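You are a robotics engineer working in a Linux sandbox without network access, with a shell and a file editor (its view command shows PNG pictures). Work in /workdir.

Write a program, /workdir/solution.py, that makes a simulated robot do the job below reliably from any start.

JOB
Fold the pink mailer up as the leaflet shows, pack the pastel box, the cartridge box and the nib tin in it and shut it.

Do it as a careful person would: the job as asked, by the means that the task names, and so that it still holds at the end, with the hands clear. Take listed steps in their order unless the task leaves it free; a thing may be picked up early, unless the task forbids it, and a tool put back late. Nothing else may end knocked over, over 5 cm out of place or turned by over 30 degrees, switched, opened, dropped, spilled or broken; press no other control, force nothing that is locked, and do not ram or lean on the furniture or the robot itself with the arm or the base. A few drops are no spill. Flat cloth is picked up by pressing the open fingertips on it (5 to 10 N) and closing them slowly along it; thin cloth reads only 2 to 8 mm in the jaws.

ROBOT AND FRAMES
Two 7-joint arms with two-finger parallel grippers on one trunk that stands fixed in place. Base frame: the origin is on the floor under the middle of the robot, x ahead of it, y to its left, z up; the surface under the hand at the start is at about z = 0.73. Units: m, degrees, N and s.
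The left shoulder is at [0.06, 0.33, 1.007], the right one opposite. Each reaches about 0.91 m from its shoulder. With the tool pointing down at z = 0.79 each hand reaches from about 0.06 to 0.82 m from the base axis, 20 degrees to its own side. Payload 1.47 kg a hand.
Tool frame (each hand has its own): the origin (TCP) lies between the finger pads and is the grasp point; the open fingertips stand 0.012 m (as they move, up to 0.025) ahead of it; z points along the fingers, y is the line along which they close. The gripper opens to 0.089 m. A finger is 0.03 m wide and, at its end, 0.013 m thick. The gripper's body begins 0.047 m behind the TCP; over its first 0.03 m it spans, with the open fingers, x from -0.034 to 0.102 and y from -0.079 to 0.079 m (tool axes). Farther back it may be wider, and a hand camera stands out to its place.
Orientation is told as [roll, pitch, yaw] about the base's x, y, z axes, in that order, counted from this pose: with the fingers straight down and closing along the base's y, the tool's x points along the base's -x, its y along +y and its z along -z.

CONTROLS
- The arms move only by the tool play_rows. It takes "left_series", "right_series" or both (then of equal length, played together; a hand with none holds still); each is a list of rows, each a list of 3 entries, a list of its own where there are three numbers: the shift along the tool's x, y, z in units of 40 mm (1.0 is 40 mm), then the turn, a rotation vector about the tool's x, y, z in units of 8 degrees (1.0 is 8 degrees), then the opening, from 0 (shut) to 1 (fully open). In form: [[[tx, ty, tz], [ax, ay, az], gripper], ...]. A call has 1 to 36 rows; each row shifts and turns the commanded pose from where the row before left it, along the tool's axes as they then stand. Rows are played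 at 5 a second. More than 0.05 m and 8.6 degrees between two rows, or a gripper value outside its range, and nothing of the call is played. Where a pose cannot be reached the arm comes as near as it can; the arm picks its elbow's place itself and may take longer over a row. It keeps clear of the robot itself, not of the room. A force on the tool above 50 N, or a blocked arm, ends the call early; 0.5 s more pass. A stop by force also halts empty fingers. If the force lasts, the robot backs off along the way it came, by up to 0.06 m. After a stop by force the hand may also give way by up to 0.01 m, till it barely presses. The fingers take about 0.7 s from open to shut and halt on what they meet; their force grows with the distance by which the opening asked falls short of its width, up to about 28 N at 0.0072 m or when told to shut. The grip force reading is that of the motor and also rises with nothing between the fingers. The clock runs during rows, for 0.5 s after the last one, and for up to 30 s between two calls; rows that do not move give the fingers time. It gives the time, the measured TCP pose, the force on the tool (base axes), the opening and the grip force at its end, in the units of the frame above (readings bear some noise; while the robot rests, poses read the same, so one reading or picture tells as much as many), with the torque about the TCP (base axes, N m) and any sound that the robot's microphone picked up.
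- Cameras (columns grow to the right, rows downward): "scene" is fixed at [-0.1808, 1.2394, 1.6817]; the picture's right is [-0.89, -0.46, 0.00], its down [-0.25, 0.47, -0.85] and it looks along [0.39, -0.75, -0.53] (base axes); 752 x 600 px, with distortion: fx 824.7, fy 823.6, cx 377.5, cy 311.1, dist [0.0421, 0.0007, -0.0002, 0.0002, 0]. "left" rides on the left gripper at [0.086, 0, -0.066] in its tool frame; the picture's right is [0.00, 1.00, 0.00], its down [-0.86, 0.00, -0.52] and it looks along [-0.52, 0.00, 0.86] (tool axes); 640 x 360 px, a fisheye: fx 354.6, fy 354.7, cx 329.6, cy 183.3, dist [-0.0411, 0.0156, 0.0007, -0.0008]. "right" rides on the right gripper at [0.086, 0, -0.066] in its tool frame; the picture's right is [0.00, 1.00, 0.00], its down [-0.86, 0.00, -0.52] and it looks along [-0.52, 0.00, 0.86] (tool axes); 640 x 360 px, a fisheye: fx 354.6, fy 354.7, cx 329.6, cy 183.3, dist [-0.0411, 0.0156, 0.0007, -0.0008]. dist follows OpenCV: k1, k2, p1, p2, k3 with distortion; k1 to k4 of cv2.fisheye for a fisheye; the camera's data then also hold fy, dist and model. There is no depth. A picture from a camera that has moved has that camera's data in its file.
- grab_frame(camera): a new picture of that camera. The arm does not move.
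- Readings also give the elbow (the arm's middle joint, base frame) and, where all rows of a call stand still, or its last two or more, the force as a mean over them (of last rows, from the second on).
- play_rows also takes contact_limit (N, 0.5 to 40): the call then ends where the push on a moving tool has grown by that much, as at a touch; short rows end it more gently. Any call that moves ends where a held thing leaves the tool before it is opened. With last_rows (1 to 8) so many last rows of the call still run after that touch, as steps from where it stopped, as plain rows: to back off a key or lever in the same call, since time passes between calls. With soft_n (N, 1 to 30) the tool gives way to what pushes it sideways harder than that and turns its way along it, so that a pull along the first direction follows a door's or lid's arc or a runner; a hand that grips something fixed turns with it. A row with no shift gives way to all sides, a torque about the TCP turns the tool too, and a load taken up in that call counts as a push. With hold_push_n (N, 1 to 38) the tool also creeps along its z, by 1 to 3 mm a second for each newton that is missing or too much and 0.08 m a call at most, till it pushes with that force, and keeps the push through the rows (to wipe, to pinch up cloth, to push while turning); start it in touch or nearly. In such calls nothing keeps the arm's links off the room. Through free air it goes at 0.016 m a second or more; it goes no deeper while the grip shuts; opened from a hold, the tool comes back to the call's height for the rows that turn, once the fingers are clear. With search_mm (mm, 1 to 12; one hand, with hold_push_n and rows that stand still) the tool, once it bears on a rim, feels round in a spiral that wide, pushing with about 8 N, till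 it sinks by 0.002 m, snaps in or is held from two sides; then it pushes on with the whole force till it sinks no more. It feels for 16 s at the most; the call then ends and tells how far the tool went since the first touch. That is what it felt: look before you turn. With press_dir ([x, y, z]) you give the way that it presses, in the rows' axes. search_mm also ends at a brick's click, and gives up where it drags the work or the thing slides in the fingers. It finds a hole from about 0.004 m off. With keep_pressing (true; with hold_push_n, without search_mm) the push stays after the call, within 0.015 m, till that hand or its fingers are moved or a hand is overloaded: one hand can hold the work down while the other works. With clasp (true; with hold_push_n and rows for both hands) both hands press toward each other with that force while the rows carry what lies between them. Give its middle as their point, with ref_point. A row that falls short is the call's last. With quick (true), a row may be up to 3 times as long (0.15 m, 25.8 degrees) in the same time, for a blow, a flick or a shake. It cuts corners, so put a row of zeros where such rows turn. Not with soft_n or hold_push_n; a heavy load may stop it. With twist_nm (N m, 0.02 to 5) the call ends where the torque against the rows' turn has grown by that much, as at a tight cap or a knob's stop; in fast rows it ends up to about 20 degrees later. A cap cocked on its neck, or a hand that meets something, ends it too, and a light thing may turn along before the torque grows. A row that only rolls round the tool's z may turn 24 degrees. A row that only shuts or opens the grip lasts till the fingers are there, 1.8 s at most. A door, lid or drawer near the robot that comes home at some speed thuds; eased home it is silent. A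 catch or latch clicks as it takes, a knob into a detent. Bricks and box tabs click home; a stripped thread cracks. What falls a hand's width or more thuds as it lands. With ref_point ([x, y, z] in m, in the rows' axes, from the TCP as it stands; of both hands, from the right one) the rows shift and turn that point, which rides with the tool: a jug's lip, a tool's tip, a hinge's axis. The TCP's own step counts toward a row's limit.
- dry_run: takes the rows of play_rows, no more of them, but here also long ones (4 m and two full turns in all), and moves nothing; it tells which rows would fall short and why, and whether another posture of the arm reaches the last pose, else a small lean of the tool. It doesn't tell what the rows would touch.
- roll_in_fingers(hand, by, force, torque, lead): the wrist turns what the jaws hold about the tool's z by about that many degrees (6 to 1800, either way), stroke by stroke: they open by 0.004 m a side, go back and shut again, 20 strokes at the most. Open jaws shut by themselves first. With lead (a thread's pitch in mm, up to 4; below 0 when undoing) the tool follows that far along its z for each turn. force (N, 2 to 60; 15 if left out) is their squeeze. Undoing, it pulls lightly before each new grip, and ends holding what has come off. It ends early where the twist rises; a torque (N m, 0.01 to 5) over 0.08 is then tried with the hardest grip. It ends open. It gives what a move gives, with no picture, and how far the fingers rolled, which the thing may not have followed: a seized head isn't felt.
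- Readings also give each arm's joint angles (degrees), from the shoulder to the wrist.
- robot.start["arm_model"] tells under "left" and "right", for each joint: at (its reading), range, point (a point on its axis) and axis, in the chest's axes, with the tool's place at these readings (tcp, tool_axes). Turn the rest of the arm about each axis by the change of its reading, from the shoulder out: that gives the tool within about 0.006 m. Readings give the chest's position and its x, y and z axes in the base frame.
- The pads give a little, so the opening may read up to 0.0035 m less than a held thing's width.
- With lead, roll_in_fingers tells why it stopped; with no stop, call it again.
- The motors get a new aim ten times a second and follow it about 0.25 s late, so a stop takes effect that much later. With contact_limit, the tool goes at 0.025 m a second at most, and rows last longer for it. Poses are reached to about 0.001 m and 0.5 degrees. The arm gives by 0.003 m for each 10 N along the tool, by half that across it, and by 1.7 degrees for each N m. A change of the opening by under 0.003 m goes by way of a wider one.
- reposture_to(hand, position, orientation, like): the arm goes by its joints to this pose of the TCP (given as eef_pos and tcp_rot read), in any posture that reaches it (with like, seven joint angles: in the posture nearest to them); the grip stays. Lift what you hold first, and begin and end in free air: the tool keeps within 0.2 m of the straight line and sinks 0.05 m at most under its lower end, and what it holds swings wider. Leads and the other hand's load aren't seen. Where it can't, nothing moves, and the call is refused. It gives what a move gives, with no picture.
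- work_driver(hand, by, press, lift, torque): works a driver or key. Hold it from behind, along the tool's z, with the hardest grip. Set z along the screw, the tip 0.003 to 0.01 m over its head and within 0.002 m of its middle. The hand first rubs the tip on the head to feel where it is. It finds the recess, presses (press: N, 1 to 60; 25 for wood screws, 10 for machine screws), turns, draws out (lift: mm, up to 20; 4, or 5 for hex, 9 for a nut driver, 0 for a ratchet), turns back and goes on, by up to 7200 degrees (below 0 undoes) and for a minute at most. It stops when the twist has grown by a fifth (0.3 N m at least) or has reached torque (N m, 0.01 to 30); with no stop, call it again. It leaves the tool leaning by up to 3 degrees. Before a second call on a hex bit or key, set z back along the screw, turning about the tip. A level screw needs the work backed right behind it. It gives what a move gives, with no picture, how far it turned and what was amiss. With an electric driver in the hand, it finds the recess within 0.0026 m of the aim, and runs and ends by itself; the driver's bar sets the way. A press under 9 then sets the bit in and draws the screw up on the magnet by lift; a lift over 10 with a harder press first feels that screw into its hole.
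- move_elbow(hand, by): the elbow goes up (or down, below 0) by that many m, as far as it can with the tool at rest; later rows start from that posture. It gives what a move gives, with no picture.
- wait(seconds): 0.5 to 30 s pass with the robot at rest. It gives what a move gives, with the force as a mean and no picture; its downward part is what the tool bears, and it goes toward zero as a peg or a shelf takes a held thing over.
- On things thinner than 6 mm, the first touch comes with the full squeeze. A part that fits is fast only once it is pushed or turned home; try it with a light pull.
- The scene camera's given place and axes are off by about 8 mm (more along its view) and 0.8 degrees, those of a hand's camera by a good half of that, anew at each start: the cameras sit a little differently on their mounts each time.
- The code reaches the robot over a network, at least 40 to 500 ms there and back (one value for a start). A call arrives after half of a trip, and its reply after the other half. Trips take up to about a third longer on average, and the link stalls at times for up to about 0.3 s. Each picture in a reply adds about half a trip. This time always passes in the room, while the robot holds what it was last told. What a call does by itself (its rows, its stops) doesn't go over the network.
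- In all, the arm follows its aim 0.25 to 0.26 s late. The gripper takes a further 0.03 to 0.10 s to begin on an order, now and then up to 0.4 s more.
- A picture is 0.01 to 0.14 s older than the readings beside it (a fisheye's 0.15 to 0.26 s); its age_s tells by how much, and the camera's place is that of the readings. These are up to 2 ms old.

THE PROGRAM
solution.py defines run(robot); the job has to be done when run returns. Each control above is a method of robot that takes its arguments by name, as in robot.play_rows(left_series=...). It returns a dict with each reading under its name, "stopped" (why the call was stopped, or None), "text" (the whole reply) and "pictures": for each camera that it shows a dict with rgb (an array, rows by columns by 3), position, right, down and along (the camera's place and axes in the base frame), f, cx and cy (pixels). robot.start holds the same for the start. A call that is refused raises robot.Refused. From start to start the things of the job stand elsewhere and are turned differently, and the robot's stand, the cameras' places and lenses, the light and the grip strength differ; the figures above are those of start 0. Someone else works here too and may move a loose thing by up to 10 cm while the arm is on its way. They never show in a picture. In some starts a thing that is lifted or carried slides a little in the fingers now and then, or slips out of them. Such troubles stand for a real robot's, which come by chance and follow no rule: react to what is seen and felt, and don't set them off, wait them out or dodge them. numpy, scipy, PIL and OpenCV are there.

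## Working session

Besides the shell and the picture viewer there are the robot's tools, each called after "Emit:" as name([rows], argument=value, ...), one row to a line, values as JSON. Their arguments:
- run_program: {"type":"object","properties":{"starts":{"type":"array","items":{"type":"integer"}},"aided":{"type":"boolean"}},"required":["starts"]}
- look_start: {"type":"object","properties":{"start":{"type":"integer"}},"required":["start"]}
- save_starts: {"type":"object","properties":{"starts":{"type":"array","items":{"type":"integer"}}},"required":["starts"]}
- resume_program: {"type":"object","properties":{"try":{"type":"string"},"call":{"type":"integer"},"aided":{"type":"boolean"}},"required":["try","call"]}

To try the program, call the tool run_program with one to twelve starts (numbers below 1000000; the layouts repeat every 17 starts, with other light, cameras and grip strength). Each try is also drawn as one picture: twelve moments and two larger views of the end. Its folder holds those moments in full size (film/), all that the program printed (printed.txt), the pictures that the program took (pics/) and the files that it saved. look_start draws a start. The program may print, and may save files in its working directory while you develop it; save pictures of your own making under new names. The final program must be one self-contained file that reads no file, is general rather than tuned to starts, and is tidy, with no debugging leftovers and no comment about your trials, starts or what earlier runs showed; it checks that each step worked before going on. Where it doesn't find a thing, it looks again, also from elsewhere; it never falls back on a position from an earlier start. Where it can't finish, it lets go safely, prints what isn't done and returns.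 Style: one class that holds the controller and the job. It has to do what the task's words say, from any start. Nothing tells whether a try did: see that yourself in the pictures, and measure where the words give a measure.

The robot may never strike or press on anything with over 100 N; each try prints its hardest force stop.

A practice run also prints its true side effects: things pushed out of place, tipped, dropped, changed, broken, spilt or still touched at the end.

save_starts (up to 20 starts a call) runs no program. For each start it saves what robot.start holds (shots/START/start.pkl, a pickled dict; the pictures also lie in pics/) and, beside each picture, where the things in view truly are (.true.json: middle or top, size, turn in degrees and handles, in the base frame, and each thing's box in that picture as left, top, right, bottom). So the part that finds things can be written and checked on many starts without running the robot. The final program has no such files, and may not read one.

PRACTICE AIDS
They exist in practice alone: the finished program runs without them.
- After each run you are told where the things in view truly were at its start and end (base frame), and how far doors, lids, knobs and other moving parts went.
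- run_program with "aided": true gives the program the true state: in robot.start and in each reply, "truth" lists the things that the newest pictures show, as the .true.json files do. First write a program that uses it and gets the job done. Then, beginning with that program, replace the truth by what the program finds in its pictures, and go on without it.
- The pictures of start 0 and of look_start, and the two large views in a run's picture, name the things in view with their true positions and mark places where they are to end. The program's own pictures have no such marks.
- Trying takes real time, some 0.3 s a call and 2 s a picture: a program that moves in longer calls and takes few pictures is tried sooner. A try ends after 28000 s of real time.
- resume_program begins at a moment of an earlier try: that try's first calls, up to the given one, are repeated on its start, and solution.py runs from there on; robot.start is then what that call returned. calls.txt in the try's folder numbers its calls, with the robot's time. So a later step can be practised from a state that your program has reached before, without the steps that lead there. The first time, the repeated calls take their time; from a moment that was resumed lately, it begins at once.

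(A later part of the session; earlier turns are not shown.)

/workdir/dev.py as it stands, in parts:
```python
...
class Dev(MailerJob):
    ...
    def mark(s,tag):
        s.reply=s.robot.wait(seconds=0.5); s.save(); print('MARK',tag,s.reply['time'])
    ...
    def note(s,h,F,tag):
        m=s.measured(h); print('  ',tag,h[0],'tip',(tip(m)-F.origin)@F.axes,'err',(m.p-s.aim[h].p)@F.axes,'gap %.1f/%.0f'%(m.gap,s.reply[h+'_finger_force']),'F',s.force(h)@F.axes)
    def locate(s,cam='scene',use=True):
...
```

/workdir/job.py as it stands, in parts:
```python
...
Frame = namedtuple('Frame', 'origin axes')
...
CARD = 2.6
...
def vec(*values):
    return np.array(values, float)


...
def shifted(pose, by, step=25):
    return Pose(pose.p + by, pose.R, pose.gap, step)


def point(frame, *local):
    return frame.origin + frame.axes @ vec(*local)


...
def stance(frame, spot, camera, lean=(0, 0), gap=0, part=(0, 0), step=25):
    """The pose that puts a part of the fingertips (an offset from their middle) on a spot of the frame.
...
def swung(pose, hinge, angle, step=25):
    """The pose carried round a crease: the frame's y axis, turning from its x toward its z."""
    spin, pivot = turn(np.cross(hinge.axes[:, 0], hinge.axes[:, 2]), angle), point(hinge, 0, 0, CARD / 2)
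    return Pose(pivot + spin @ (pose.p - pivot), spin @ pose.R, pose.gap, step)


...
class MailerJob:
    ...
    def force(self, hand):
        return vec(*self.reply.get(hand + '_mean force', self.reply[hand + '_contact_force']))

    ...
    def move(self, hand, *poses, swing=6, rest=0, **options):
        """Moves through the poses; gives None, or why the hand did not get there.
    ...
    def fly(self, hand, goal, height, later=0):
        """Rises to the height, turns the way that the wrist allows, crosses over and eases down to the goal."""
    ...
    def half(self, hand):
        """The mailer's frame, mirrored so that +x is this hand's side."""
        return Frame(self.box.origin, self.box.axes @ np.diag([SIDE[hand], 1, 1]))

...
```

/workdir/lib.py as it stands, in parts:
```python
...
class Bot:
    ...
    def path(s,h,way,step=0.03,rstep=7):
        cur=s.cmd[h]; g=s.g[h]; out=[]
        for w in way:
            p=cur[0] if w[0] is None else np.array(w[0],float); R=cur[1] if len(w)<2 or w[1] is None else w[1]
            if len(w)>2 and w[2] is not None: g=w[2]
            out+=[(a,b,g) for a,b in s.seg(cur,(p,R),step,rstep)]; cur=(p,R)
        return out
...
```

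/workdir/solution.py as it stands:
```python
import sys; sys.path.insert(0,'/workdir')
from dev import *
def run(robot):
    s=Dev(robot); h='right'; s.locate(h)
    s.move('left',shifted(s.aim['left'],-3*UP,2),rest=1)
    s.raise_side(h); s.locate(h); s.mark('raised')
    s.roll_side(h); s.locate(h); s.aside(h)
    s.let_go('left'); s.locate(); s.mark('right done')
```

```bash
cd /workdir; ls; wc -l job.py dev.py solution.py; cat job.py
```

```text
__pycache__
aims
cam.py
core.py
dev.py
geo0.py
job.py
kin.py
lib.py
mont.py
pics
push.py
runs
shots
solution.py
start0
v
  515 job.py
   73 dev.py
    8 solution.py
  596 total
import re
from collections import namedtuple

import numpy as np
from scipy.spatial.transform import Rotation

Pose = namedtuple('Pose', 'p R gap step', defaults=(25,))
Frame = namedtuple('Frame', 'origin axes')

HANDS = ('left', 'right')
OTHER = {'left': 'right', 'right': 'left'}
SIDE = {'left': -1, 'right': 1}
SHOULDER = {'left': np.array([60., 330., 0.]), 'right': np.array([60., -330., 0.])}
UP = np.array([0., 0., 1.])
TOOL_DOWN = np.diag([-1., 1., -1.])
OPEN = 88.8
CARD = 2.6

# The flat blank in mm: x to its right side, y toward its lid, from the middle of its floor.
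HALF_OUTLINE = [(85, -104), (85, -102), (106, -100.5), (130, -85), (130, -51), (143, -50), (150, -46.5), (203.5, -43),
                (203.5, 43), (150, 46.5), (143, 50), (130, 51), (130, 85), (106, 100.5), (85, 103), (77.3, 107),
                (92, 110), (107, 124), (123.5, 148), (123.5, 177), (77.3, 192), (73, 198.5), (73, 228), (67, 242),
                (53, 248)]
OUTLINE = np.array(HALF_OUTLINE + [(-x, y) for x, y in HALF_OUTLINE[::-1]])
# Where a finger can push the blank: x, y, the middle heading of the push and how far it may stray from that.
PINS = [(145, 57.3, 225, 45), (145, -57.3, 135, 45), (112, 108, 182, 42), (92.3, 198.8, 216, 36), (183, 51.5, 266, 10),
        (183, -51.5, 94, 10), (45, -110.8, 90, 10), (30, 254.8, 270, 10), (218.5, 28, 180, 10), (218.5, -28, 180, 10)]
BALANCE = 49j
GYRATION = 122
CELL = 4
MAP_CORNER = 100 - 800j
MAP_SHAPE = (250, 400)


def vec(*values):
    return np.array(values, float)


def cos(angle):
    return np.cos(np.radians(angle))


def sin(angle):
    return np.sin(np.radians(angle))


def heading(angle):
    return vec(cos(angle), sin(angle), 0)


def azimuth(v):
    return np.degrees(np.arctan2(v[1], v[0]))


def wrap(angle):
    return (angle + 180) % 360 - 180


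def turn(axis, angle):
    return Rotation.from_rotvec(np.asarray(axis, float) * angle, degrees=True).as_matrix()


def rotvec(R):
    return Rotation.from_matrix(R).as_rotvec(degrees=True)


def ahead(gap):
    """How far the fingertips stand ahead of the TCP at this opening."""
    return np.sqrt(55 ** 2 - (gap / 2 - 8.9) ** 2) - 29.85


def tip(pose):
    return pose.p + pose.R[:, 2] * ahead(pose.gap)


def shifted(pose, by, step=25):
    return Pose(pose.p + by, pose.R, pose.gap, step)


def point(frame, *local):
    return frame.origin + frame.axes @ vec(*local)


def inner(frame, x, y, angle):
    """A frame that stands at (x, y) of another, turned by the angle."""
    return Frame(point(frame, x, y, 0), frame.axes @ turn(UP, angle))


def stance(frame, spot, camera, lean=(0, 0), gap=0, part=(0, 0), step=25):
    """The pose that puts a part of the fingertips (an offset from their middle) on a spot of the frame.

    camera is the heading of the camera's side, lean how far the wrist leans toward the frame's x and y.
    """
    side = frame.axes @ heading(camera)
    tilt = turn(np.cross(UP, frame.axes @ vec(*lean, 0)), 1)
    R = tilt @ np.stack([side, np.cross(side, UP), -UP], 1)
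    return Pose(point(frame, *spot) - tilt @ frame.axes @ vec(*part, 0) - R[:, 2] * ahead(gap), R, gap, step)


def swung(pose, hinge, angle, step=25):
    """The pose carried round a crease: the frame's y axis, turning from its x toward its z."""
    spin, pivot = turn(np.cross(hinge.axes[:, 0], hinge.axes[:, 2]), angle), point(hinge, 0, 0, CARD / 2)
    return Pose(pivot + spin @ (pose.p - pivot), spin @ pose.R, pose.gap, step)


def on_flap(angle, length, depth):
    """Where an upright finger's inner edge stands to hold a flap at this angle, reaching so deep past its end."""
    reach = (length * cos(angle), length * sin(angle) - depth) if angle < 90 else \
        ((length - depth) * cos(angle), (length - depth) * sin(angle))
    return reach[0] + CARD / 2 * sin(angle), 0, reach[1] + CARD / 2 * (1 - cos(angle))


def along_outline(corners, spacing):
    """Evenly spaced points round a polygon, as complex numbers."""
    ring = np.r_[corners, corners[:1]] @ (1, 1j)
    run = np.r_[0, np.cumsum(abs(np.diff(ring)))]
    return np.interp(np.arange(0, run[-1], spacing), run, ring)


def pushes():
    """Each push of the blank: the finger's spot, its way in, the push's direction and the blank's turn per mm."""
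    found = []
    for x, y, middle, spread in PINS:
        for angle in np.linspace(middle - spread, middle + spread, 2 * (spread // 10) + 1):
            push = np.array([complex(x, y), complex(cos(middle), sin(middle)), complex(cos(angle), sin(angle))])
            found += [push, -push.conj()]
    spot, inward, direction = np.array(found).T
    return spot, inward, direction, ((spot - BALANCE).conj() * direction).imag / GYRATION ** 2


def pushed(middle, yaw, direction, curve, length):
    """Where a push leaves the blank's middle of balance, and its yaw in radians."""
    swing = curve * length
    return middle + direction * np.exp(1j * (yaw + swing / 2)) * length * np.sinc(swing / 2 / np.pi), yaw + swing


class MailerJob:
    def __init__(self, robot):
        self.robot = robot
        self.reply = robot.start
        self.aim = {hand: self.measured(hand) for hand in HANDS}
        self.table = Frame(vec(0, 0, 730), np.eye(3))
        self.box = None

    # Controller

    def measured(self, hand):
        R = Rotation.from_euler('xyz', self.reply[hand + '_tcp_rot'], degrees=True).as_matrix() @ TOOL_DOWN
        return Pose(1000 * vec(*self.reply[hand + '_eef_pos']), R, 1000 * self.reply[hand + '_finger_gap'])

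    def force(self, hand):
        return vec(*self.reply.get(hand + '_mean force', self.reply[hand + '_contact_force']))

    def route(self, hand, poses, swing=6):
        """One pose a row, from the present aim through the given poses."""
        path = [self.aim[hand]]
        for goal in poses:
            start = path[-1]
            spin = rotvec(start.R.T @ goal.R)
            rows = max(np.linalg.norm(goal.p - start.p) / goal.step, np.linalg.norm(spin) / swing)
            rows = max(1, int(np.ceil(rows - 1e-3)))
            path += [Pose(start.p + (goal.p - start.p) * k / rows, start.R @ turn(spin, k / rows), goal.gap, goal.step)
                     for k in range(1, rows + 1)]
        return path[1:]

    def rows(self, hand, path):
        return [[(a.R.T @ (b.p - a.p) / 40).tolist(), (rotvec(a.R.T @ b.R) / 8).tolist(),
                 float(np.clip(b.gap / OPEN, 0, 1))] for a, b in zip([self.aim[hand]] + path, path)]

    def send(self, hand, path, **options):
        """Plays the rows; gives why they ended early, if they did."""
        self.reply = self.robot.play_rows(**{hand + '_series': self.rows(hand, path)}, **options)
        stopped = self.reply['stopped']
        if stopped:
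            self.aim[OTHER[hand]] = self.measured(OTHER[hand])._replace(gap=self.aim[OTHER[hand]].gap)
        if stopped or 'short by' in self.reply['text']:
            self.aim[hand] = self.measured(hand)._replace(gap=path[-1].gap)
            return stopped or 'out of reach'
        self.aim[hand] = path[-1]
        return None

    def move(self, hand, *poses, swing=6, rest=0, **options):
        """Moves through the poses; gives None, or why the hand did not get there.

        Card that slides off a finger ends a call and slackens both hands, so then both take up their aims again.
        """
        path = self.route(hand, poses, swing)
        path += [path[-1]] * rest
        for _ in range(12):
            holding = self.aim[OTHER[hand]]
            trouble = self.send(hand, path[:36], **options)
            row = re.search(r'row (\d+).*left the tool', self.reply['text'])
            if row:
                self.send(OTHER[hand], self.route(OTHER[hand], [holding._replace(step=5)]))
                path = self.route(hand, path[min(int(row[1]), len(path)) - 1:], swing)
            elif trouble or len(path) <= 36:
                return trouble
            else:
                path = path[36:]
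        return 'stopped again and again'

    def home(self, hand, pose):
        """Goes to a pose in free air by the joints, in the arm's natural posture."""
        outward = azimuth(pose.p - SHOULDER[hand])
        like = [SIDE[hand] * outward, 10, 0, 120, 0, 50, -SIDE[hand] * wrap(azimuth(pose.R[:, 0]) - outward)]
        angles = Rotation.from_matrix(pose.R @ TOOL_DOWN).as_euler('xyz', degrees=True)
        self.reply = self.robot.reposture_to(hand=hand, position=(pose.p / 1000).tolist(),
                                             orientation=angles.tolist(), like=like)
        self.aim[hand] = pose._replace(gap=self.aim[hand].gap)

    def upright(self, pose, height):
        axis = np.cross(pose.R[:, 2], -UP)
        R = turn(axis / max(np.linalg.norm(axis), 1e-9), np.degrees(np.arccos(min(1, -pose.R[2, 2])))) @ pose.R
        spot = tip(pose)
        spot[2] = max(spot[2], self.table.origin[2] + height)
        return Pose(spot + UP * ahead(pose.gap), R, pose.gap, 50)

    def fly(self, hand, goal, height, later=0):
        """Rises to the height, turns the way that the wrist allows, crosses over and eases down to the goal."""
        a, b = self.upright(self.aim[hand], height), self.upright(goal, height)
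        out_a, out_b = azimuth(a.p - SHOULDER[hand]), azimuth(b.p - SHOULDER[hand])
        twist = -SIDE[hand] * self.reply[hand + '_joint angles'][6]
        twist += wrap(azimuth(a.R[:, 0]) - out_a - twist)
        spin = wrap(azimuth(b.R[:, 0]) + later - out_b) - later - twist + wrap(out_b - out_a)
        rows = int(max(1, np.ceil(abs(spin) / 22), np.ceil(np.linalg.norm(b.p - a.p) / 50)))
        across = [Pose(a.p + (b.p - a.p) * k / rows, turn(UP, spin * k / rows) @ a.R, goal.gap, 50)
                  for k in range(1, rows + 1)]
        drop = tip(b)[2] - tip(goal)[2]
        down = [shifted(goal, UP * rise, 45) for rise in (drop, 70, 40, 20, 7, 0) if rise <= drop + 1e-6]
        return self.move(hand, a, a, *across, *down, swing=22.5, quick=True)

    def land(self, hand, pose, sink):
        """The poses that set the fingers down gently and push them in by sink, without a sideways thrust."""
        back = heading(azimuth(SHOULDER[hand] - pose.p))
        return [shifted(pose, 5 * UP, 8), shifted(pose, -2 * UP, 2), shifted(pose, (0.3 * back - UP) * sink, 2.5)]

    def hold(self, hand, pose, height, push=28):
        """Pins the card to the table with the shut fingers."""
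        self.fly(hand, shifted(pose, 20 * UP), height)
        self.move(hand, *self.land(hand, pose, 5), rest=1)
        for _ in range(2):
            felt = self.force(hand)
            more = vec(felt[0] / 4, felt[1] / 4, (felt[2] - push) / 3)
            self.move(hand, shifted(self.aim[hand], np.clip(more, -6, 6), 2.5), rest=1)

    def press(self, hand, toward, newtons, give=0.4, most=12):
        """Moves on toward something till it pushes back with this force; tells whether it does."""
        for _ in range(6):
            missing = newtons + self.force(hand) @ toward
            if abs(missing) < max(1, 0.2 * newtons):
                return True
            more = np.clip(missing * give, -3, min(3, most))
            most -= more
            if abs(more) < 0.2 or self.move(hand, shifted(self.aim[hand], toward * more, 1.5), rest=2):
                break
        return False

    # Carrying the things

    def grip_pose(self, frame, width, camera, clear=3):
        return stance(frame, (0, 0, clear), camera, gap=width)

    def pick(self, hand, frame, size, camera):
        pose = self.grip_pose(frame, size[1], camera)._replace(gap=min(OPEN, size[1] + 32))
        self.fly(hand, shifted(pose, 10 * UP), 100)
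        self.move(hand, pose._replace(step=6), pose._replace(gap=size[1] + 8), pose._replace(gap=size[1] - 12), rest=3)
        return abs(self.measured(hand).gap - size[1]) < 6

    def put(self, hand, frame, size, camera, height=100):
        pose = self.grip_pose(frame, size[1], camera, 3.5)._replace(gap=size[1] - 12)
        self.fly(hand, shifted(pose, 10 * UP), height)
        loose = pose._replace(gap=size[1] + 8)
        self.move(hand, pose._replace(step=4), loose, loose, shifted(loose, 30 * UP, 15))

    # Placing the blank

    def clearance(self, spots):
        """How far spots of the table (complex numbers) are from things that must not be touched."""
        cells = (spots - MAP_CORNER) / CELL
        return self.room[np.clip(cells.real.astype(int), 0, MAP_SHAPE[0] - 1),
                         np.clip(cells.imag.astype(int), 0, MAP_SHAPE[1] - 1)]

    def misplacement(self, middle, yaw):
        return np.hypot(abs(middle - self.site), 200 * np.angle(np.exp(1j * (yaw + np.pi / 2))))

    def balance(self):
        return complex(*point(self.box, 0, BALANCE.imag, 0)[:2]), np.radians(azimuth(self.box.axes[:, 0]))

    def plan_push(self):
        """The first push (hand, number, length) of a short series that brings the blank to the work site."""
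        spot, inward, direction, curve = (v[None, :, None] for v in pushes())
        lengths = vec(0, 8, 16, 28, 44, 62, 82, 104, 128, 154, 182)
        rim = along_outline(OUTLINE, 24) - BALANCE
        middle, yaw = (np.array([v]) for v in self.balance())
        first, best = None, (np.inf, None)
        for depth in range(1, 8):
            middles, yaws = pushed(middle[:, None, None], yaw[:, None, None], direction, curve, lengths)
            spin = np.exp(1j * yaws)
            finger = middles + spin * (spot - BALANCE - 14 * inward * (lengths == 0))
            room = self.clearance(middles[..., None] + spin[..., None] * rim).min(-1)
            free = (room >= np.minimum(room[..., :1], 14)) & (middles.real > self.edge + 70)
            free &= (self.clearance(finger) > 30) & (finger.real > max(self.edge, 240))
            reach = [abs(finger - complex(*SHOULDER[hand][:2])) for hand in HANDS]
            able = [np.logical_and.accumulate(free & (r > 240) & (r < 700), -1) for r in reach]
            cost = np.where((able[0] | able[1]) & (lengths > 0), self.misplacement(middles, yaws), np.inf).ravel()
            order = np.argsort(cost)[:np.isfinite(cost).sum()]
            if not len(order):
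                break
            middles, yaws = middles.ravel()[order], yaws.ravel()[order]
            grain = max(6, min(30, cost[order[0]] / 4))
            cells = np.round(np.c_[middles.real, middles.imag, 150 * yaws] / grain)
            keep = np.sort(np.unique(cells, axis=0, return_index=True)[1])[:70]
            parent, number, length = np.unravel_index(order[keep], finger.shape)
            if first is None:
                left = able[0] & (~able[1] | (reach[0] < reach[1]))
                first = np.c_[~left[parent, number, length], number, lengths[length]]
            else:
                first = first[parent]
            middle, yaw = middles[keep], yaws[keep]
            score = max(cost[order[0]], 8) + 6 * depth
            if score < best[0]:
                best = score, first[0]
            if cost[order[0]] < 12:
                break
        return None if best[1] is None else (HANDS[int(best[1][0])], int(best[1][1]), best[1][2])

    def push_blank(self, hand, number, length):
        spot, inward, direction, curve = (v[number] for v in pushes())
        middles, yaws = pushed(*self.balance(), direction, curve, np.linspace(0, length, int(length // 30) + 2))
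        track = middles + np.exp(1j * yaws) * (spot - BALANCE)
        track = np.r_[track[0] - 14 * inward * np.exp(1j * yaws[0]), track]
        half = len(track) // 2
        outward = np.angle(track[half] - complex(*SHOULDER[hand][:2]), True)

        def awkward(flip):
            camera = np.degrees(yaws) + flip
            lens = track[1:].real + 100 * cos(camera)
            return abs(wrap(camera[half] - outward)) + 200 * (lens.max() > self.leaflet + 20 or lens.min() < 200)
        cameras = np.degrees(np.r_[yaws[0], yaws]) + min((0, 180), key=awkward)
        poses = [stance(self.table, (z.real, z.imag, 0), camera) for z, camera in zip(track, cameras)]
        self.fly(hand, shifted(poses[0], 20 * UP), 100, cameras[half] - cameras[0])
        self.move(hand, *self.land(hand, poses[0], 3))
        self.press(hand, -UP, 6)
        sunk = self.aim[hand].p - poses[0].p
        self.move(hand, *(shifted(pose, sunk, 6.5) for pose in poses[1:]))
        away = -6 * inward * np.exp(1j * yaws[-1])
        self.move(hand, shifted(poses[-1], vec(away.real, away.imag, 0), 4), shifted(poses[-1], vec(away.real, away.imag, 25)))

    # Folding

    def half(self, hand):
        """The mailer's frame, mirrored so that +x is this hand's side."""
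        return Frame(self.box.origin, self.box.axes @ np.diag([SIDE[hand], 1, 1]))

    def meet_edge(self, hand, pose, outward, newtons, height, on_table=True):
        """Brings a finger down beside a flat flap and leans it on the flap's edge; gives the aim's offset."""
        beside = shifted(pose, 8 * outward)
        self.fly(hand, shifted(beside, 20 * UP), height)
        self.move(hand, *self.land(hand, beside, 1), rest=2)
        self.move(hand, shifted(self.aim[hand], -6 * outward, 4), shifted(self.aim[hand], -11 * outward, 2), rest=2)
        for _ in range(5):
            felt = self.force(hand)
            rise = np.clip((felt[2] - 2.5) / 6, -1, 1) * on_table
            advance = np.clip((newtons - felt @ outward) / 1.8, -3, 5)
            if abs(rise) < 0.35 and abs(advance) < 0.8:
                break
            self.move(hand, shifted(self.aim[hand], rise * UP - advance * outward, 2), rest=2)
        self.note(hand, Frame(pose.p, np.c_[outward, np.cross(UP, outward), UP]), 'preload')
        return (self.aim[hand].p - pose.p) @ outward, (self.aim[hand].p - pose.p)[2]

    def pin_floor(self, hand, y=-5, forward=0):
        self.hold(hand, stance(self.half(hand), (45, y, CARD), 0, (26, -forward)), 110)

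    def let_go(self, hand):
        """Takes a pinning finger off the card and the hand out of the way."""
        self.move(hand, shifted(self.measured(hand)._replace(gap=0), 3 * UP, 4), shifted(self.measured(hand)._replace(gap=0), 70 * UP))
        self.aside(hand)

    def aside(self, hand):
        self.fly(hand, stance(self.half(hand), (240, 0, 170), 0, gap=self.aim[hand].gap), 110)

    def raise_front(self, hand):
        hinge = inner(self.half(hand), 30, -49, -90)

        def pad(angle, depth, length=55):
            lean = np.interp(angle, (20, 70), (8, 3))
            x, _, z = on_flap(angle, length, depth)
            return stance(hinge, (x, 0, z), 90, (lean, 0), OPEN, (OPEN / 2, 0), 14)
        short, _ = self.meet_edge(hand, pad(0, 6), hinge.axes[:, 0], 5, 100, False)
        self.move(hand, *(pad(angle, 7, 55 + short) for angle in (3, 8, 15, 23, 32)), pad(45, 7, 55 + short / 2),
                  pad(58, 7), pad(70, 8), pad(80, 10), *(pad(angle, 11) for angle in range(90, 151, 10)), rest=2)
        self.note(hand, hinge, 'deep')
        self.press(hand, hinge.axes @ vec(-0.4, 0, -0.92), 15, 0.6)
        self.note(hand, hinge, 'deep')
        self.move(hand, *(pad(angle, 11) for angle in (140, 120, 100, 80)), pad(65, 5), shifted(pad(65, 0), 30 * UP))

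    def pinch_ear(self, hand):
        """Lifts a back ear by its edge and takes it between the fingers; gives the grip's pose."""
        hinge = inner(self.half(hand), 85, 71, 0)

        def pad(angle, depth, gap=56, back=0, length=45):
            return stance(hinge, on_flap(angle, length, depth), 90, (gap / 16, back), gap, (gap / 2, 0), 14)
        short, low = self.meet_edge(hand, pad(0, CARD / 2), hinge.axes[:, 0], 7, 100)
        self.move(hand, *(pad(angle, CARD / 2 - low, length=45 + short) for angle in (1, 3, 6, 10, 15, 20, 26, 32, 39, 46)),
                  pad(58, 3, length=45 + short / 2), pad(70, 4), pad(80, 12), pad(88, 22, back=15), pad(88, 26, back=30))
        grip = stance(hinge, (0, 0, 20), 90, (0, 30))
        self.move(hand, *(pad(88, 26, gap, 30) for gap in (40, 25, 12)), grip, rest=4)
        self.note(hand, hinge, 'grip')
        return grip

    def crank_back(self, hand, grip):
        """Folds the back wall well past square by its ear, which is swung out of the floor's way meanwhile."""
        hinge, crease = inner(self.half(hand), 85, 71, 0), inner(self.half(hand), 85, 49, 90)

        def through(*stops):
            wall, ear = np.array(stops).T
            marks = np.r_[0, np.cumsum(np.hypot(np.diff(wall), np.diff(ear)))]
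            steps = np.linspace(0, marks[-1], int(marks[-1] // 7) + 2)[1:]
            return [swung(swung(grip, hinge, np.interp(step, marks, ear) - 90), crease, np.interp(step, marks, wall))
                    for step in steps]
        self.move(hand, *through((0, 90), (45, 90), (70, 50), (85, 0), (100, -22), (125, -32), (157, -37)), swing=7.5, rest=1)
        self.note(hand, crease, 'deep')
        self.move(hand, *through((157, -37), (125, -30), (106, -12)), swing=7.5)
        loose = self.aim[hand]._replace(gap=30)
        clear = shifted(loose, -50 * loose.R[:, 2])
        self.move(hand, loose, loose, loose, clear, shifted(clear, self.half(hand).axes @ vec(70, 0, 190), 45))
        self.home(hand, stance(self.half(hand), (250, 0, 230), 0, gap=30))

    def slide_box(self, hand, goal):
        """Drags the box by its front wall to another place."""
        def grip(frame, gap, z=22):
            return stance(frame, (30 * SIDE[hand], -49, z), 90 - 90 * SIDE[hand], gap=gap, step=14)
        self.fly(hand, shifted(grip(self.box, 50, 70), -6 * self.box.axes[:, 1]), 110)
        self.move(hand, grip(self.box, 50), grip(self.box, 20), grip(self.box, 0), rest=4)
        self.note(hand, self.box, 'grip')
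        self.move(hand, grip(goal, 0), rest=2)
        self.move(hand, grip(goal, 44), grip(goal, 44), grip(goal, 44), grip(goal, 44, 90))
        self.box = goal

    def fold_back_ear(self, hand):
        """Swings a back ear in till it nearly lies on its wall."""
        hinge = inner(self.half(hand), 85, 51, 0)

        def finger(angle, z=13):
            radius, off = np.interp(angle, (0, 160), (35, 25)), 15 * abs(sin(angle)) + 7.5 * abs(cos(angle)) + CARD / 2
            spot = radius * cos(angle) + off * sin(angle), off * cos(angle) - radius * sin(angle), z
            return stance(hinge, spot, 0, (np.interp(angle, (20, 110), (35, 12)), np.interp(angle, (10, 90), (0, -24))), step=14)
        start = finger(-32)
        self.fly(hand, shifted(start, hinge.axes @ vec(25, 5, 40)), 110)
        self.move(hand, start, *(finger(angle) for angle in range(-12, 169, 15)), rest=2)
        self.note(hand, hinge, 'ear')
        self.move(hand, *(finger(angle) for angle in range(145, 64, -20)), shifted(finger(65), hinge.axes @ vec(45, 0, 20)))

    def fold_front_ear(self, hand):
        """Swings a front ear in with one finger, while the other backs its wall."""
        half = self.half(hand)

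        def jaws(x, inside, outside, z=22):
            return stance(half, (85 + x, -49 - (inside + outside) / 2, z), 0, gap=outside - inside, step=14)
        self.fly(hand, jaws(33, 47, 97, 50), 100)
        self.move(hand, *(jaws(*stop) for stop in ((33, 47, 97), (33, 5, 55), (31, -12, 38), (22, -24, 26), (5, -27, 23),
                                                   (-10, -24, 10), (-20, -17, 3), (-24, -10, 1))), rest=3)
        self.note(hand, half, 'ear'); self.locate(hand, False)
        self.move(hand, *(jaws(*stop) for stop in ((-20, -19, 1), (-8, -26, 1), (8, -28, 2), (25, -28, 6), (50, -28, 10))))

    def square_back(self, hand):
        """Pushes the back wall upright again, by the wing above it."""
        def finger(x, y):
            return stance(self.half(hand), (x, y, 92), 0, (40, 12), step=18)
        self.fly(hand, finger(175, 117), 110)
        self.move(hand, finger(103, 117), finger(103, 70), finger(103, 52)._replace(step=9), rest=2)
        self.note(hand, self.half(hand), 'square'); self.locate(hand, False)
        self.move(hand, finger(103, 85), finger(185, 85))

    def raise_side(self, hand):
        """Stands the inner wall up, buckles the strip between the walls and lifts the outer wall by it."""
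        half = self.half(hand)
        top, foot, inward = inner(half, 146.5, -5, 0), inner(half, 88, -5, 0), -half.axes[:, 0]

        def finger(hinge, spot, lean=0, step=12):
            return stance(hinge, spot, 0, (lean, 0), 0, (-15, 0), step)
        short, low = self.meet_edge(hand, finger(top, on_flap(0, 59, CARD / 2)), -inward, 9, 110)
        self.move(hand, *(finger(top, on_flap(angle, 59 + short, CARD / 2 - low)) for angle in (1, 3, 6, 10, 15, 20, 26, 32, 39, 46)),
                  *(finger(top, on_flap(*stop)) for stop in ((58, 56, 4), (70, 57, 14), (80, 57, 30))),
                  finger(foot, (66, 0, 8)), finger(foot, (66, 0, low + 1), step=2.5), finger(foot, (55, 0, low + 1), step=3), rest=1)
        self.note(hand, foot, 'stood'); self.locate(hand, False)
        self.press(hand, inward, 24, 0.45, 7)
        self.note(hand, foot, 'pressed'); self.locate(hand, False)
        pressed = self.aim[hand]
        self.move(hand, shifted(pressed, 4 * UP, 1.4), shifted(pressed, 6 * UP + 2 * inward, 1.4), rest=1)
        self.note(hand, foot, 'lifted'); self.locate(hand, False)
        self.move(hand, finger(foot, (52, 0, low), step=2), rest=1)
        self.press(hand, inward, 9, 0.45, 6)
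        self.note(hand, foot, 'bitten'); self.locate(hand, False)
        reach = (foot.origin - tip(self.aim[hand])) @ inward - 15
        self.move(hand, *(finger(foot, on_flap(angle, reach, CARD / 2 - low)) for angle in (1, 3, 6, 10, 15, 20, 26, 32, 39, 46)),
                  *(finger(foot, on_flap(*stop)) for stop in ((56, 55, 4), (66, 56, 7), (76, 56, 10))), rest=1)
        self.note(hand, foot, 'up'); self.locate(hand, False)
        self.move(hand, finger(half, (165, -5, 42), step=20))

    def roll_side(self, hand):
        """Straddles the fold, so that one finger presses the inner wall down while the other lifts the outer wall."""
        half = self.half(hand)

        def jaws(outside, z, gap, lean=0, step=10):
            return stance(half, (outside, -4, z), -90, (lean, 0), gap, (gap / 2, 0), step)
        self.move(hand, jaws(190, 40, 40, 50, 40), swing=20, quick=True)
        self.move(hand, jaws(165, 34, 40, 50), jaws(104, 35, 40, 48), jaws(97, 42, 38, 28), jaws(91, 43, 33, 8), jaws(91, 17, 29), rest=1)
        self.note(hand, half, 'over'); self.locate(hand, False)
        self.move(hand, *(jaws(90, 15, gap) for gap in (24, 20, 16, 12)), jaws(86, 15, 3), rest=3)
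        self.note(hand, half, 'squeezed'); self.locate(hand, False)
        self.move(hand, *[jaws(99, 17, 29)] * 3, jaws(99, 90, 29, step=20))

    def note(self, hand, frame, tag):
        pass
```

```bash
cd /workdir; cat dev.py; cat solution.py; cat mont.py; cat cam.py; grep wait runs/064_start0/calls.txt
```

```text
import os,pickle,importlib
from job import *
np.set_printoptions(precision=1,suppress=True,linewidth=200)
PIV={'front wall':(0,-49),'back wall':(0,49),'right outer wall':(88,0),'left outer wall':(-88,0)}
FLATPIV={'lid':((0,104),['back wall']),'tuck flap':((0,198.5),['back wall','lid']),'right inner wall':((150,0),['right outer wall']),'left inner wall':((-150,0),['left outer wall'])}
class Dev(MailerJob):
    def __init__(s,robot):
        if 'left_eef_pos' not in robot.start: robot.start=robot.wait(seconds=0.5)
        super().__init__(robot)
        best=None
        for f in os.listdir('/workdir/aims'):
            if not f.startswith('j'): continue
            v=np.array(f[1:-4].split('_'),float)
            d=np.abs(v[1:]-s.key()[1:]).max()+abs(v[0]-s.key()[0])*0.3
            if d<3 and (best is None or d<best[0]): best=(d,f)
        if best and s.reply['time']>0:
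            s.__dict__.update(pickle.load(open('/workdir/aims/'+best[1],'rb'))); print('restored %.1f'%best[0])
    def key(s): return np.r_[s.reply['time'],[1000*v for h in HANDS for v in s.reply[h+'_eef_pos']]]
    def save(s):
        pickle.dump({k:v for k,v in s.__dict__.items() if k not in('robot','reply','truth')},open('/workdir/aims/j'+'_'.join('%.1f'%v for v in s.key())+'.pkl','wb'))
    def mark(s,tag):
        s.reply=s.robot.wait(seconds=0.5); s.save(); print('MARK',tag,s.reply['time'])
    def log(s,h,trouble=None):
        notes=' '.join(l for l in s.reply['text'].split('\n') if l and not l.startswith(('time','left_','right_','chest','left joints','right joints','stops so far')))
        if trouble or 'sound' in notes or 'click' in notes: print('  !',h,s.reply['time'],notes[:170])
        m=s.measured(h); c=s.aim[h]
        open('log.txt','a').write(f'{h[0]} t={s.reply["time"]} aim={c.p} err={m.p-c.p} F={s.force(h)} gap={m.gap:.1f} q={[round(v) for v in s.reply[h+"_joint angles"]]} el={1000*vec(*s.reply[h+"_elbow"])} | {s.measured(OTHER[h]).p} {s.force(OTHER[h])} {notes[:150]}\n')
    def send(s,h,path,**kw):
        t=super().send(h,path,**kw); s.log(h,t); return t
    def home(s,h,p): super().home(h,p); s.log(h)
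    def note(s,h,F,tag):
        m=s.measured(h); print('  ',tag,h[0],'tip',(tip(m)-F.origin)@F.axes,'err',(m.p-s.aim[h].p)@F.axes,'gap %.1f/%.0f'%(m.gap,s.reply[h+'_finger_force']),'F',s.force(h)@F.axes)
    def locate(s,cam='scene',use=True):
        q=s.robot.grab_frame(camera=cam); t=s.truth={t['name'].replace('pink mailer ',''):t for t in q.get('truth',[])}
        m=t.get('pink mailer'); ang=' '.join('%s=%d'%(''.join(w[0] for w in k.split()),round(v['now'])) for k,v in sorted(t.items()) if 'now' in v and abs(v['now'])>1.5)
        if not m: print('   unseen',ang); return
        A=[(0,0)];Bp=[m['centre'][:2]]
        for k,v in PIV.items():
            if k in t: A.append(v); Bp.append(t[k]['pivot'][:2])
        for k,(v,pre) in FLATPIV.items():
            if k in t and all(p in t and abs(t[p]['now'])<4 for p in pre): A.append(v); Bp.append(t[k]['pivot'][:2])
        A=np.array(A,float); Bp=1000*np.array(Bp); a=A-A.mean(0); b=Bp-Bp.mean(0)
        y0=np.radians(m['yaw']); W=2*60**2
        yaw=np.degrees(np.arctan2((a[:,0]*b[:,1]-a[:,1]*b[:,0]).sum()+W*np.sin(y0),(a*b).sum()+W*np.cos(y0)))
        o=Bp.mean(0)-turn(UP,yaw)[:2,:2]@A.mean(0)
        for k in ('lid','right lid wing','left lid wing','tuck flap'):
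            if k in t and 'back wall' not in t:
                v=(1000*vec(*t[k]['centre'])-vec(*o,731.3))@turn(UP,yaw); ang+=' (bw~%.0f)'%np.degrees(np.arctan2(v[2],v[1]-49)); break
        print('   at',o,'%.1f'%yaw,'tilt',m['tilt'],'t=%.0f'%s.reply['time'],ang)
        if use: s.box=Frame(vec(*o,730),turn(UP,yaw))
    def truthmap(s,edge=230):
        import cv2
        occ=np.zeros(MAP_SHAPE,np.uint8); X,Y=np.meshgrid(MAP_CORNER.real+CELL*(np.arange(MAP_SHAPE[0])+.5),MAP_CORNER.imag+CELL*(np.arange(MAP_SHAPE[1])+.5),indexing='ij')
        occ[(Y<-350)|(Y>270)|(X>650)]=1
        s.room=cv2.distanceTransform(1-occ,cv2.DIST_L2,5)*CELL; s.edge=edge; s.leaflet=650
    def place(s,site):
        s.truthmap(); s.site=site
        for k in range(8):
            e=s.misplacement(*s.balance())
            if e<14: break
            h,n,L=s.plan_push(); P=[v[n] for v in pushes()]; m,y=pushed(*s.balance(),P[2],P[3],L); o=m-BALANCE*np.exp(1j*y)
            print('err %.0f push'%e,h,P[0],'%.0f'%np.angle(P[2],True),L,'-> %.0f %.0f %.1f'%(o.real,o.imag,np.degrees(y)))
            s.push_blank(h,n,L); s.park(h); s.locate()
    def park(s,h,height=120):
        s.fly(h,stance(s.table,(380,-300*SIDE[h],200),-90*SIDE[h],gap=s.aim[h].gap),height)
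    def restart(s,gap=0):
        for h in HANDS:
            m=s.aim[h]=s.measured(h)
            if tip(m)[2]<900: s.move(h,shifted(m,UP*15,8),shifted(m,UP*(900-tip(m)[2])))
            s.home(h,stance(s.table,(380,-300*SIDE[h],220),-90*SIDE[h]))
        s.locate()
    def item(s,name):
        t=s.truth[name]; return Frame(vec(1000*t['centre'][0],1000*t['centre'][1],730),turn(UP,t['yaw'])),1000*vec(*t['size'])
import sys; sys.path.insert(0,'/workdir')
from dev import *
def run(robot):
    s=Dev(robot); h='right'; s.locate(h)
    s.move('left',shifted(s.aim['left'],-3*UP,2),rest=1)
    s.raise_side(h); s.locate(h); s.mark('raised')
    s.roll_side(h); s.locate(h); s.aside(h)
    s.let_go('left'); s.locate(); s.mark('right done')
import sys,glob,cv2,numpy as np
def mont(fs,out='/workdir/v/b.png',cols=2,scale=1.0):
    ims=[cv2.imread(f) for f in fs]
    h=max(i.shape[0] for i in ims); w=max(i.shape[1] for i in ims)
    o=[]
    for f,i in zip(fs,ims):
        c=np.zeros((h,w,3),np.uint8); c[:i.shape[0],:i.shape[1]]=i
        cv2.putText(c,f.split('/')[-1][:-4],(4,16),0,0.55,(0,255,255),1,cv2.LINE_AA); o.append(c)
    while len(o)%cols: o.append(np.zeros((h,w,3),np.uint8))
    m=np.vstack([np.hstack(o[i:i+cols]) for i in range(0,len(o),cols)])
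    if scale!=1: m=cv2.resize(m,None,fx=scale,fy=scale,interpolation=cv2.INTER_AREA if scale<1 else cv2.INTER_CUBIC)
    cv2.imwrite(out,m)
if __name__=='__main__':
    run=glob.glob('/workdir/runs/%03d_*'%int(sys.argv[1]))[0]
    pat=sys.argv[2] if len(sys.argv)>2 else '*'
    fs=sorted(sum([glob.glob(run+'/pics/'+p+'.png') for p in pat.split(',')],[]))
    fs=[f for f in fs if '/000_' not in f or pat!='*']
    mont(fs,cols=int(sys.argv[3]) if len(sys.argv)>3 else 2,scale=float(sys.argv[4]) if len(sys.argv)>4 else 1)
import numpy as np, cv2, json
def load(path):
    d=json.load(open(path+'.json')); d['rgb']=cv2.imread(path+'.png')[...,::-1].copy(); return d
def project(c,P):
    P=np.asarray(P,float); A=np.array([c['right'],c['down'],c['along']],float)
    q=(P-np.array(c['position']))@A.T
    k=c['dist']
    if c['model']=='fisheye':
        r=np.hypot(q[...,0],q[...,1])+1e-12; t=np.arctan2(r,q[...,2]); t2=t*t
        s=t*(1+t2*(k[0]+t2*(k[1]+t2*(k[2]+t2*k[3]))))/r
        x,y=q[...,0]*s,q[...,1]*s
    else:
        z=np.maximum(q[...,2],1e-3); a,b=q[...,0]/z,q[...,1]/z; r2=a*a+b*b; s=1+r2*(k[0]+r2*(k[1]+r2*k[4]))
        x=a*s+2*k[2]*a*b+k[3]*(r2+2*a*a); y=b*s+k[2]*(r2+2*b*b)+2*k[3]*a*b
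    return np.stack([c['f']*x+c['cx'],c['fy']*y+c['cy']],-1)
def rect(c,o,ex,ey,xr,yr,res):
    xs=np.arange(xr[0],xr[1],res); ys=np.arange(yr[1],yr[0],-res)
    X,Y=np.meshgrid(xs,ys); P=np.array(o)+X[...,None]*np.array(ex)+Y[...,None]*np.array(ey)
    uv=project(c,P).astype(np.float32)
    return cv2.remap(c['rgb'],uv[...,0],uv[...,1],cv2.INTER_CUBIC)
33 90.3 s wait
58 147.6 s wait
87 214.7 s wait
107 260.3 s wait
129 297.5 s wait
141 323.7 s wait
```

View /workdir/start0/pics/000_scene.png

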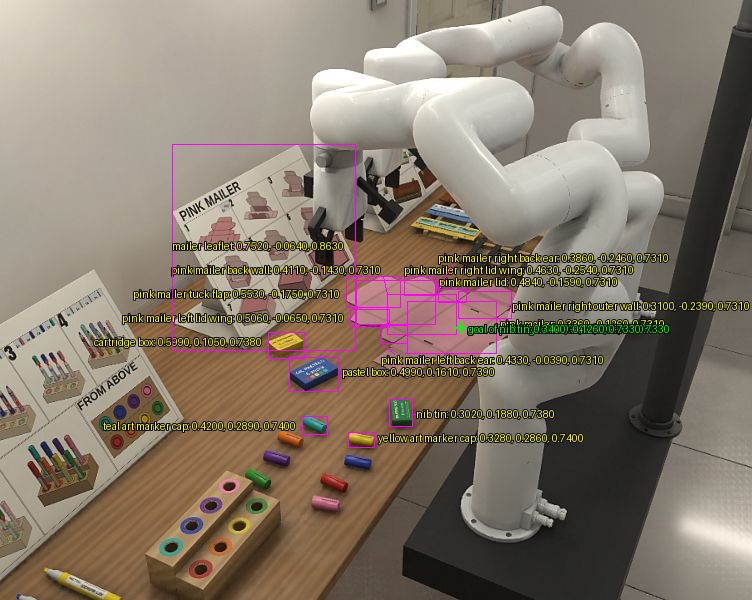

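```bash
cd /workdir; ls runs/064_start0 runs/064_start0/pics; cat runs/064_start0/printed.txt; tail -40 runs/064_start0/calls.txt; ls v
```

```text
runs/064_start0:
calls.txt
film
film.png
log.txt
pics
printed.txt
solution.py

runs/064_start0/pics:
148_right.json
148_right.png
157_right.json
157_right.png
159_right.json
159_right.png
161_right.json
161_right.png
166_right.json
166_right.png
168_right.json
168_right.png
170_right.json
170_right.png
175_right.json
175_right.png
177_right.json
177_right.png
179_right.json
179_right.png
183_scene.json
183_scene.png
restored 1.0
   at [388. -25.] -89.8 tilt 0 t=260 bw=82 fw=82 lbe=-9 lfe=-8 rbe=86 rfe=91
   preload r tip [  0.5   0.7 -23.1] err [2.5 1.  1. ] gap 0.0/22 F [ 8.8 -0.2  4. ]
   stood r tip [77.8  0.7  0.6] err [ 7.6  0.8 -0.7] gap 0.0/22 F [17.4  1.6  2.4]
   at [388.2 -24.8] -89.8 tilt 0 t=279 bw=82 fw=82 lbe=-9 lfe=-8 rbe=86 rfe=91 riw=73 row=4 rwt=14
   pressed r tip [77.   0.3  0.8] err [ 9.7  0.4 -0.5] gap 0.0/22 F [19.6  1.1  2.2]
   at [388. -24.] -90.0 tilt 0 t=281 bw=82 fw=82 lbe=-9 lfe=-8 rbe=86 rfe=91 riw=72 row=4 rwt=15
   lifted r tip [74.7 -0.6  7.7] err [ 9.4 -0.4  0.4] gap 0.0/22 F [22.7  1.   4.8]
   at [388. -23.] -90.0 tilt 0 t=284 bw=82 fw=82 lbe=-9 lfe=-8 rbe=85 rfe=91 riw=67 row=10 rwt=17
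   bitten r tip [75.4 -0.5  1.2] err [ 3.7 -0.4  0.9] gap 0.0/22 F [10.7  0.5  2.1]
   at [388.  -22.7] -90.0 tilt 0 t=289 bw=82 fw=82 lbe=-9 lfe=-8 rbe=85 rfe=91 riw=67 row=4
   up r tip [30.  -0.2 46.1] err [ 0.2 -0.1  0.8] gap 0.0/22 F [ 0.4 -0.8 -0.4]
   at [388.2 -22.8] -90.2 tilt 0 t=293 bw=82 fw=82 lbe=-9 lfe=-8 rbe=86 rfe=91 riw=39 row=74 rwt=10
   at [388.2 -22.8] -90.2 tilt 0 t=296 bw=82 fw=82 lbe=-9 lfe=-8 rbe=86 rfe=91 riw=38 row=36 rwt=8
MARK raised 297.5
   over r tip [75.  -3.3 17.4] err [-1.6  0.6  0.3] gap 29.9/3 F [2.6 0.8 2.7]
   at [388.2 -23. ] -90.2 tilt 0 t=307 bw=81 fw=82 lbe=-9 lfe=-8 rbe=90 rfe=90 riw=133 row=90 rwt=17
   squeezed r tip [85.4 -2.8 15.3] err [0.7 1.2 0.7] gap 9.4/19 F [ 2.7 -0.4  3.3]
   at [388.8 -23. ] -90.2 tilt 0 t=310 bw=81 fw=82 lbe=-9 lfe=-8 rbe=90 rfe=90 riw=121 row=90 rwt=58
   at [388.8 -23.2] -90.2 tilt 0 t=313 bw=81 fw=82 lbe=-9 lfe=-8 rbe=86 rfe=88 riw=72 row=51 rwt=28
   at [388.  -23.5] -90.0 tilt 0 t=322 lbe=-9 lfe=-8 riw=72 row=51 rwt=28 (bw~81)
MARK right done 323.7
102 253.4 s play_rows
103 253.8 s grab_frame
104 256.2 s play_rows
105 258.7 s play_rows
106 259.1 s grab_frame
107 260.3 s wait
108 260.6 s grab_frame
109 262.3 s play_rows
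110 265.2 s play_rows
111 267.8 s play_rows
112 270.1 s play_rows
113 271.6 s play_rows
114 273.0 s play_rows
115 278.7 s play_rows
116 279.1 s grab_frame
117 280.9 s play_rows
118 281.3 s grab_frame
119 283.8 s play_rows
120 284.1 s grab_frame
121 286.1 s play_rows
122 287.8 s play_rows
123 289.2 s play_rows
124 289.6 s grab_frame
125 293.4 s play_rows
126 293.8 s grab_frame
127 295.7 s play_rows
128 296.0 s grab_frame
129 297.5 s wait
130 299.6 s play_rows
131 306.8 s play_rows
132 307.1 s grab_frame
133 310.3 s play_rows
134 310.6 s grab_frame
135 313.1 s play_rows
136 313.4 s grab_frame
137 316.2 s play_rows
138 318.9 s play_rows
139 321.8 s play_rows
140 322.2 s grab_frame
141 323.7 s wait
a.png
b.png
scenes0.png
scenes1.png
scenes2.png
```

```bash
cd /workdir; cat > solution.py <<'E'
import sys; sys.path.insert(0,'/workdir')
from dev import *
def run(robot):
    s=Dev(robot); h='right'; half=s.half(h)
    def jaws(outside,y,z,gap,lean=0,slant=30,step=10):
        pose=stance(half,(outside,y,z),90,(0,-slant),gap,(gap/2,0))
        return swung(pose,Frame(point(half,outside,y,z-CARD/2),half.axes),-lean,step)
    s.move(h,shifted(s.aim[h],half.axes@vec(60,-20,90)))
    s.fly(h,jaws(200,8,48,40,50),130)
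    s.move(h,jaws(165,8,38,40,50),jaws(104,8,37,40,48),jaws(97,8,44,38,28),jaws(91,10,45,33,8),jaws(91,20,34,29,0,40),rest=1)
    s.note(h,half,'over'); s.locate(h,False)
    s.move(h,*(jaws(90,24,34,g,0,42) for g in (24,20,16,11)),rest=3)
    s.note(h,half,'squeezed'); s.locate(h,False)
    s.mark('squeezed')
    for z in (28,24,20,17):
        s.move(h,jaws(90,24,z,11,0,42,2),rest=2); s.note(h,half,'down %d'%z); s.locate(h,False)
        if s.force(h)[2]>25: break
    s.locate('scene',False)
    s.move(h,*[jaws(98,24,32,27,0,42)]*4,jaws(98,0,100,27,0,42,20)); s.locate(h)
E
```

```text
(no output)
```

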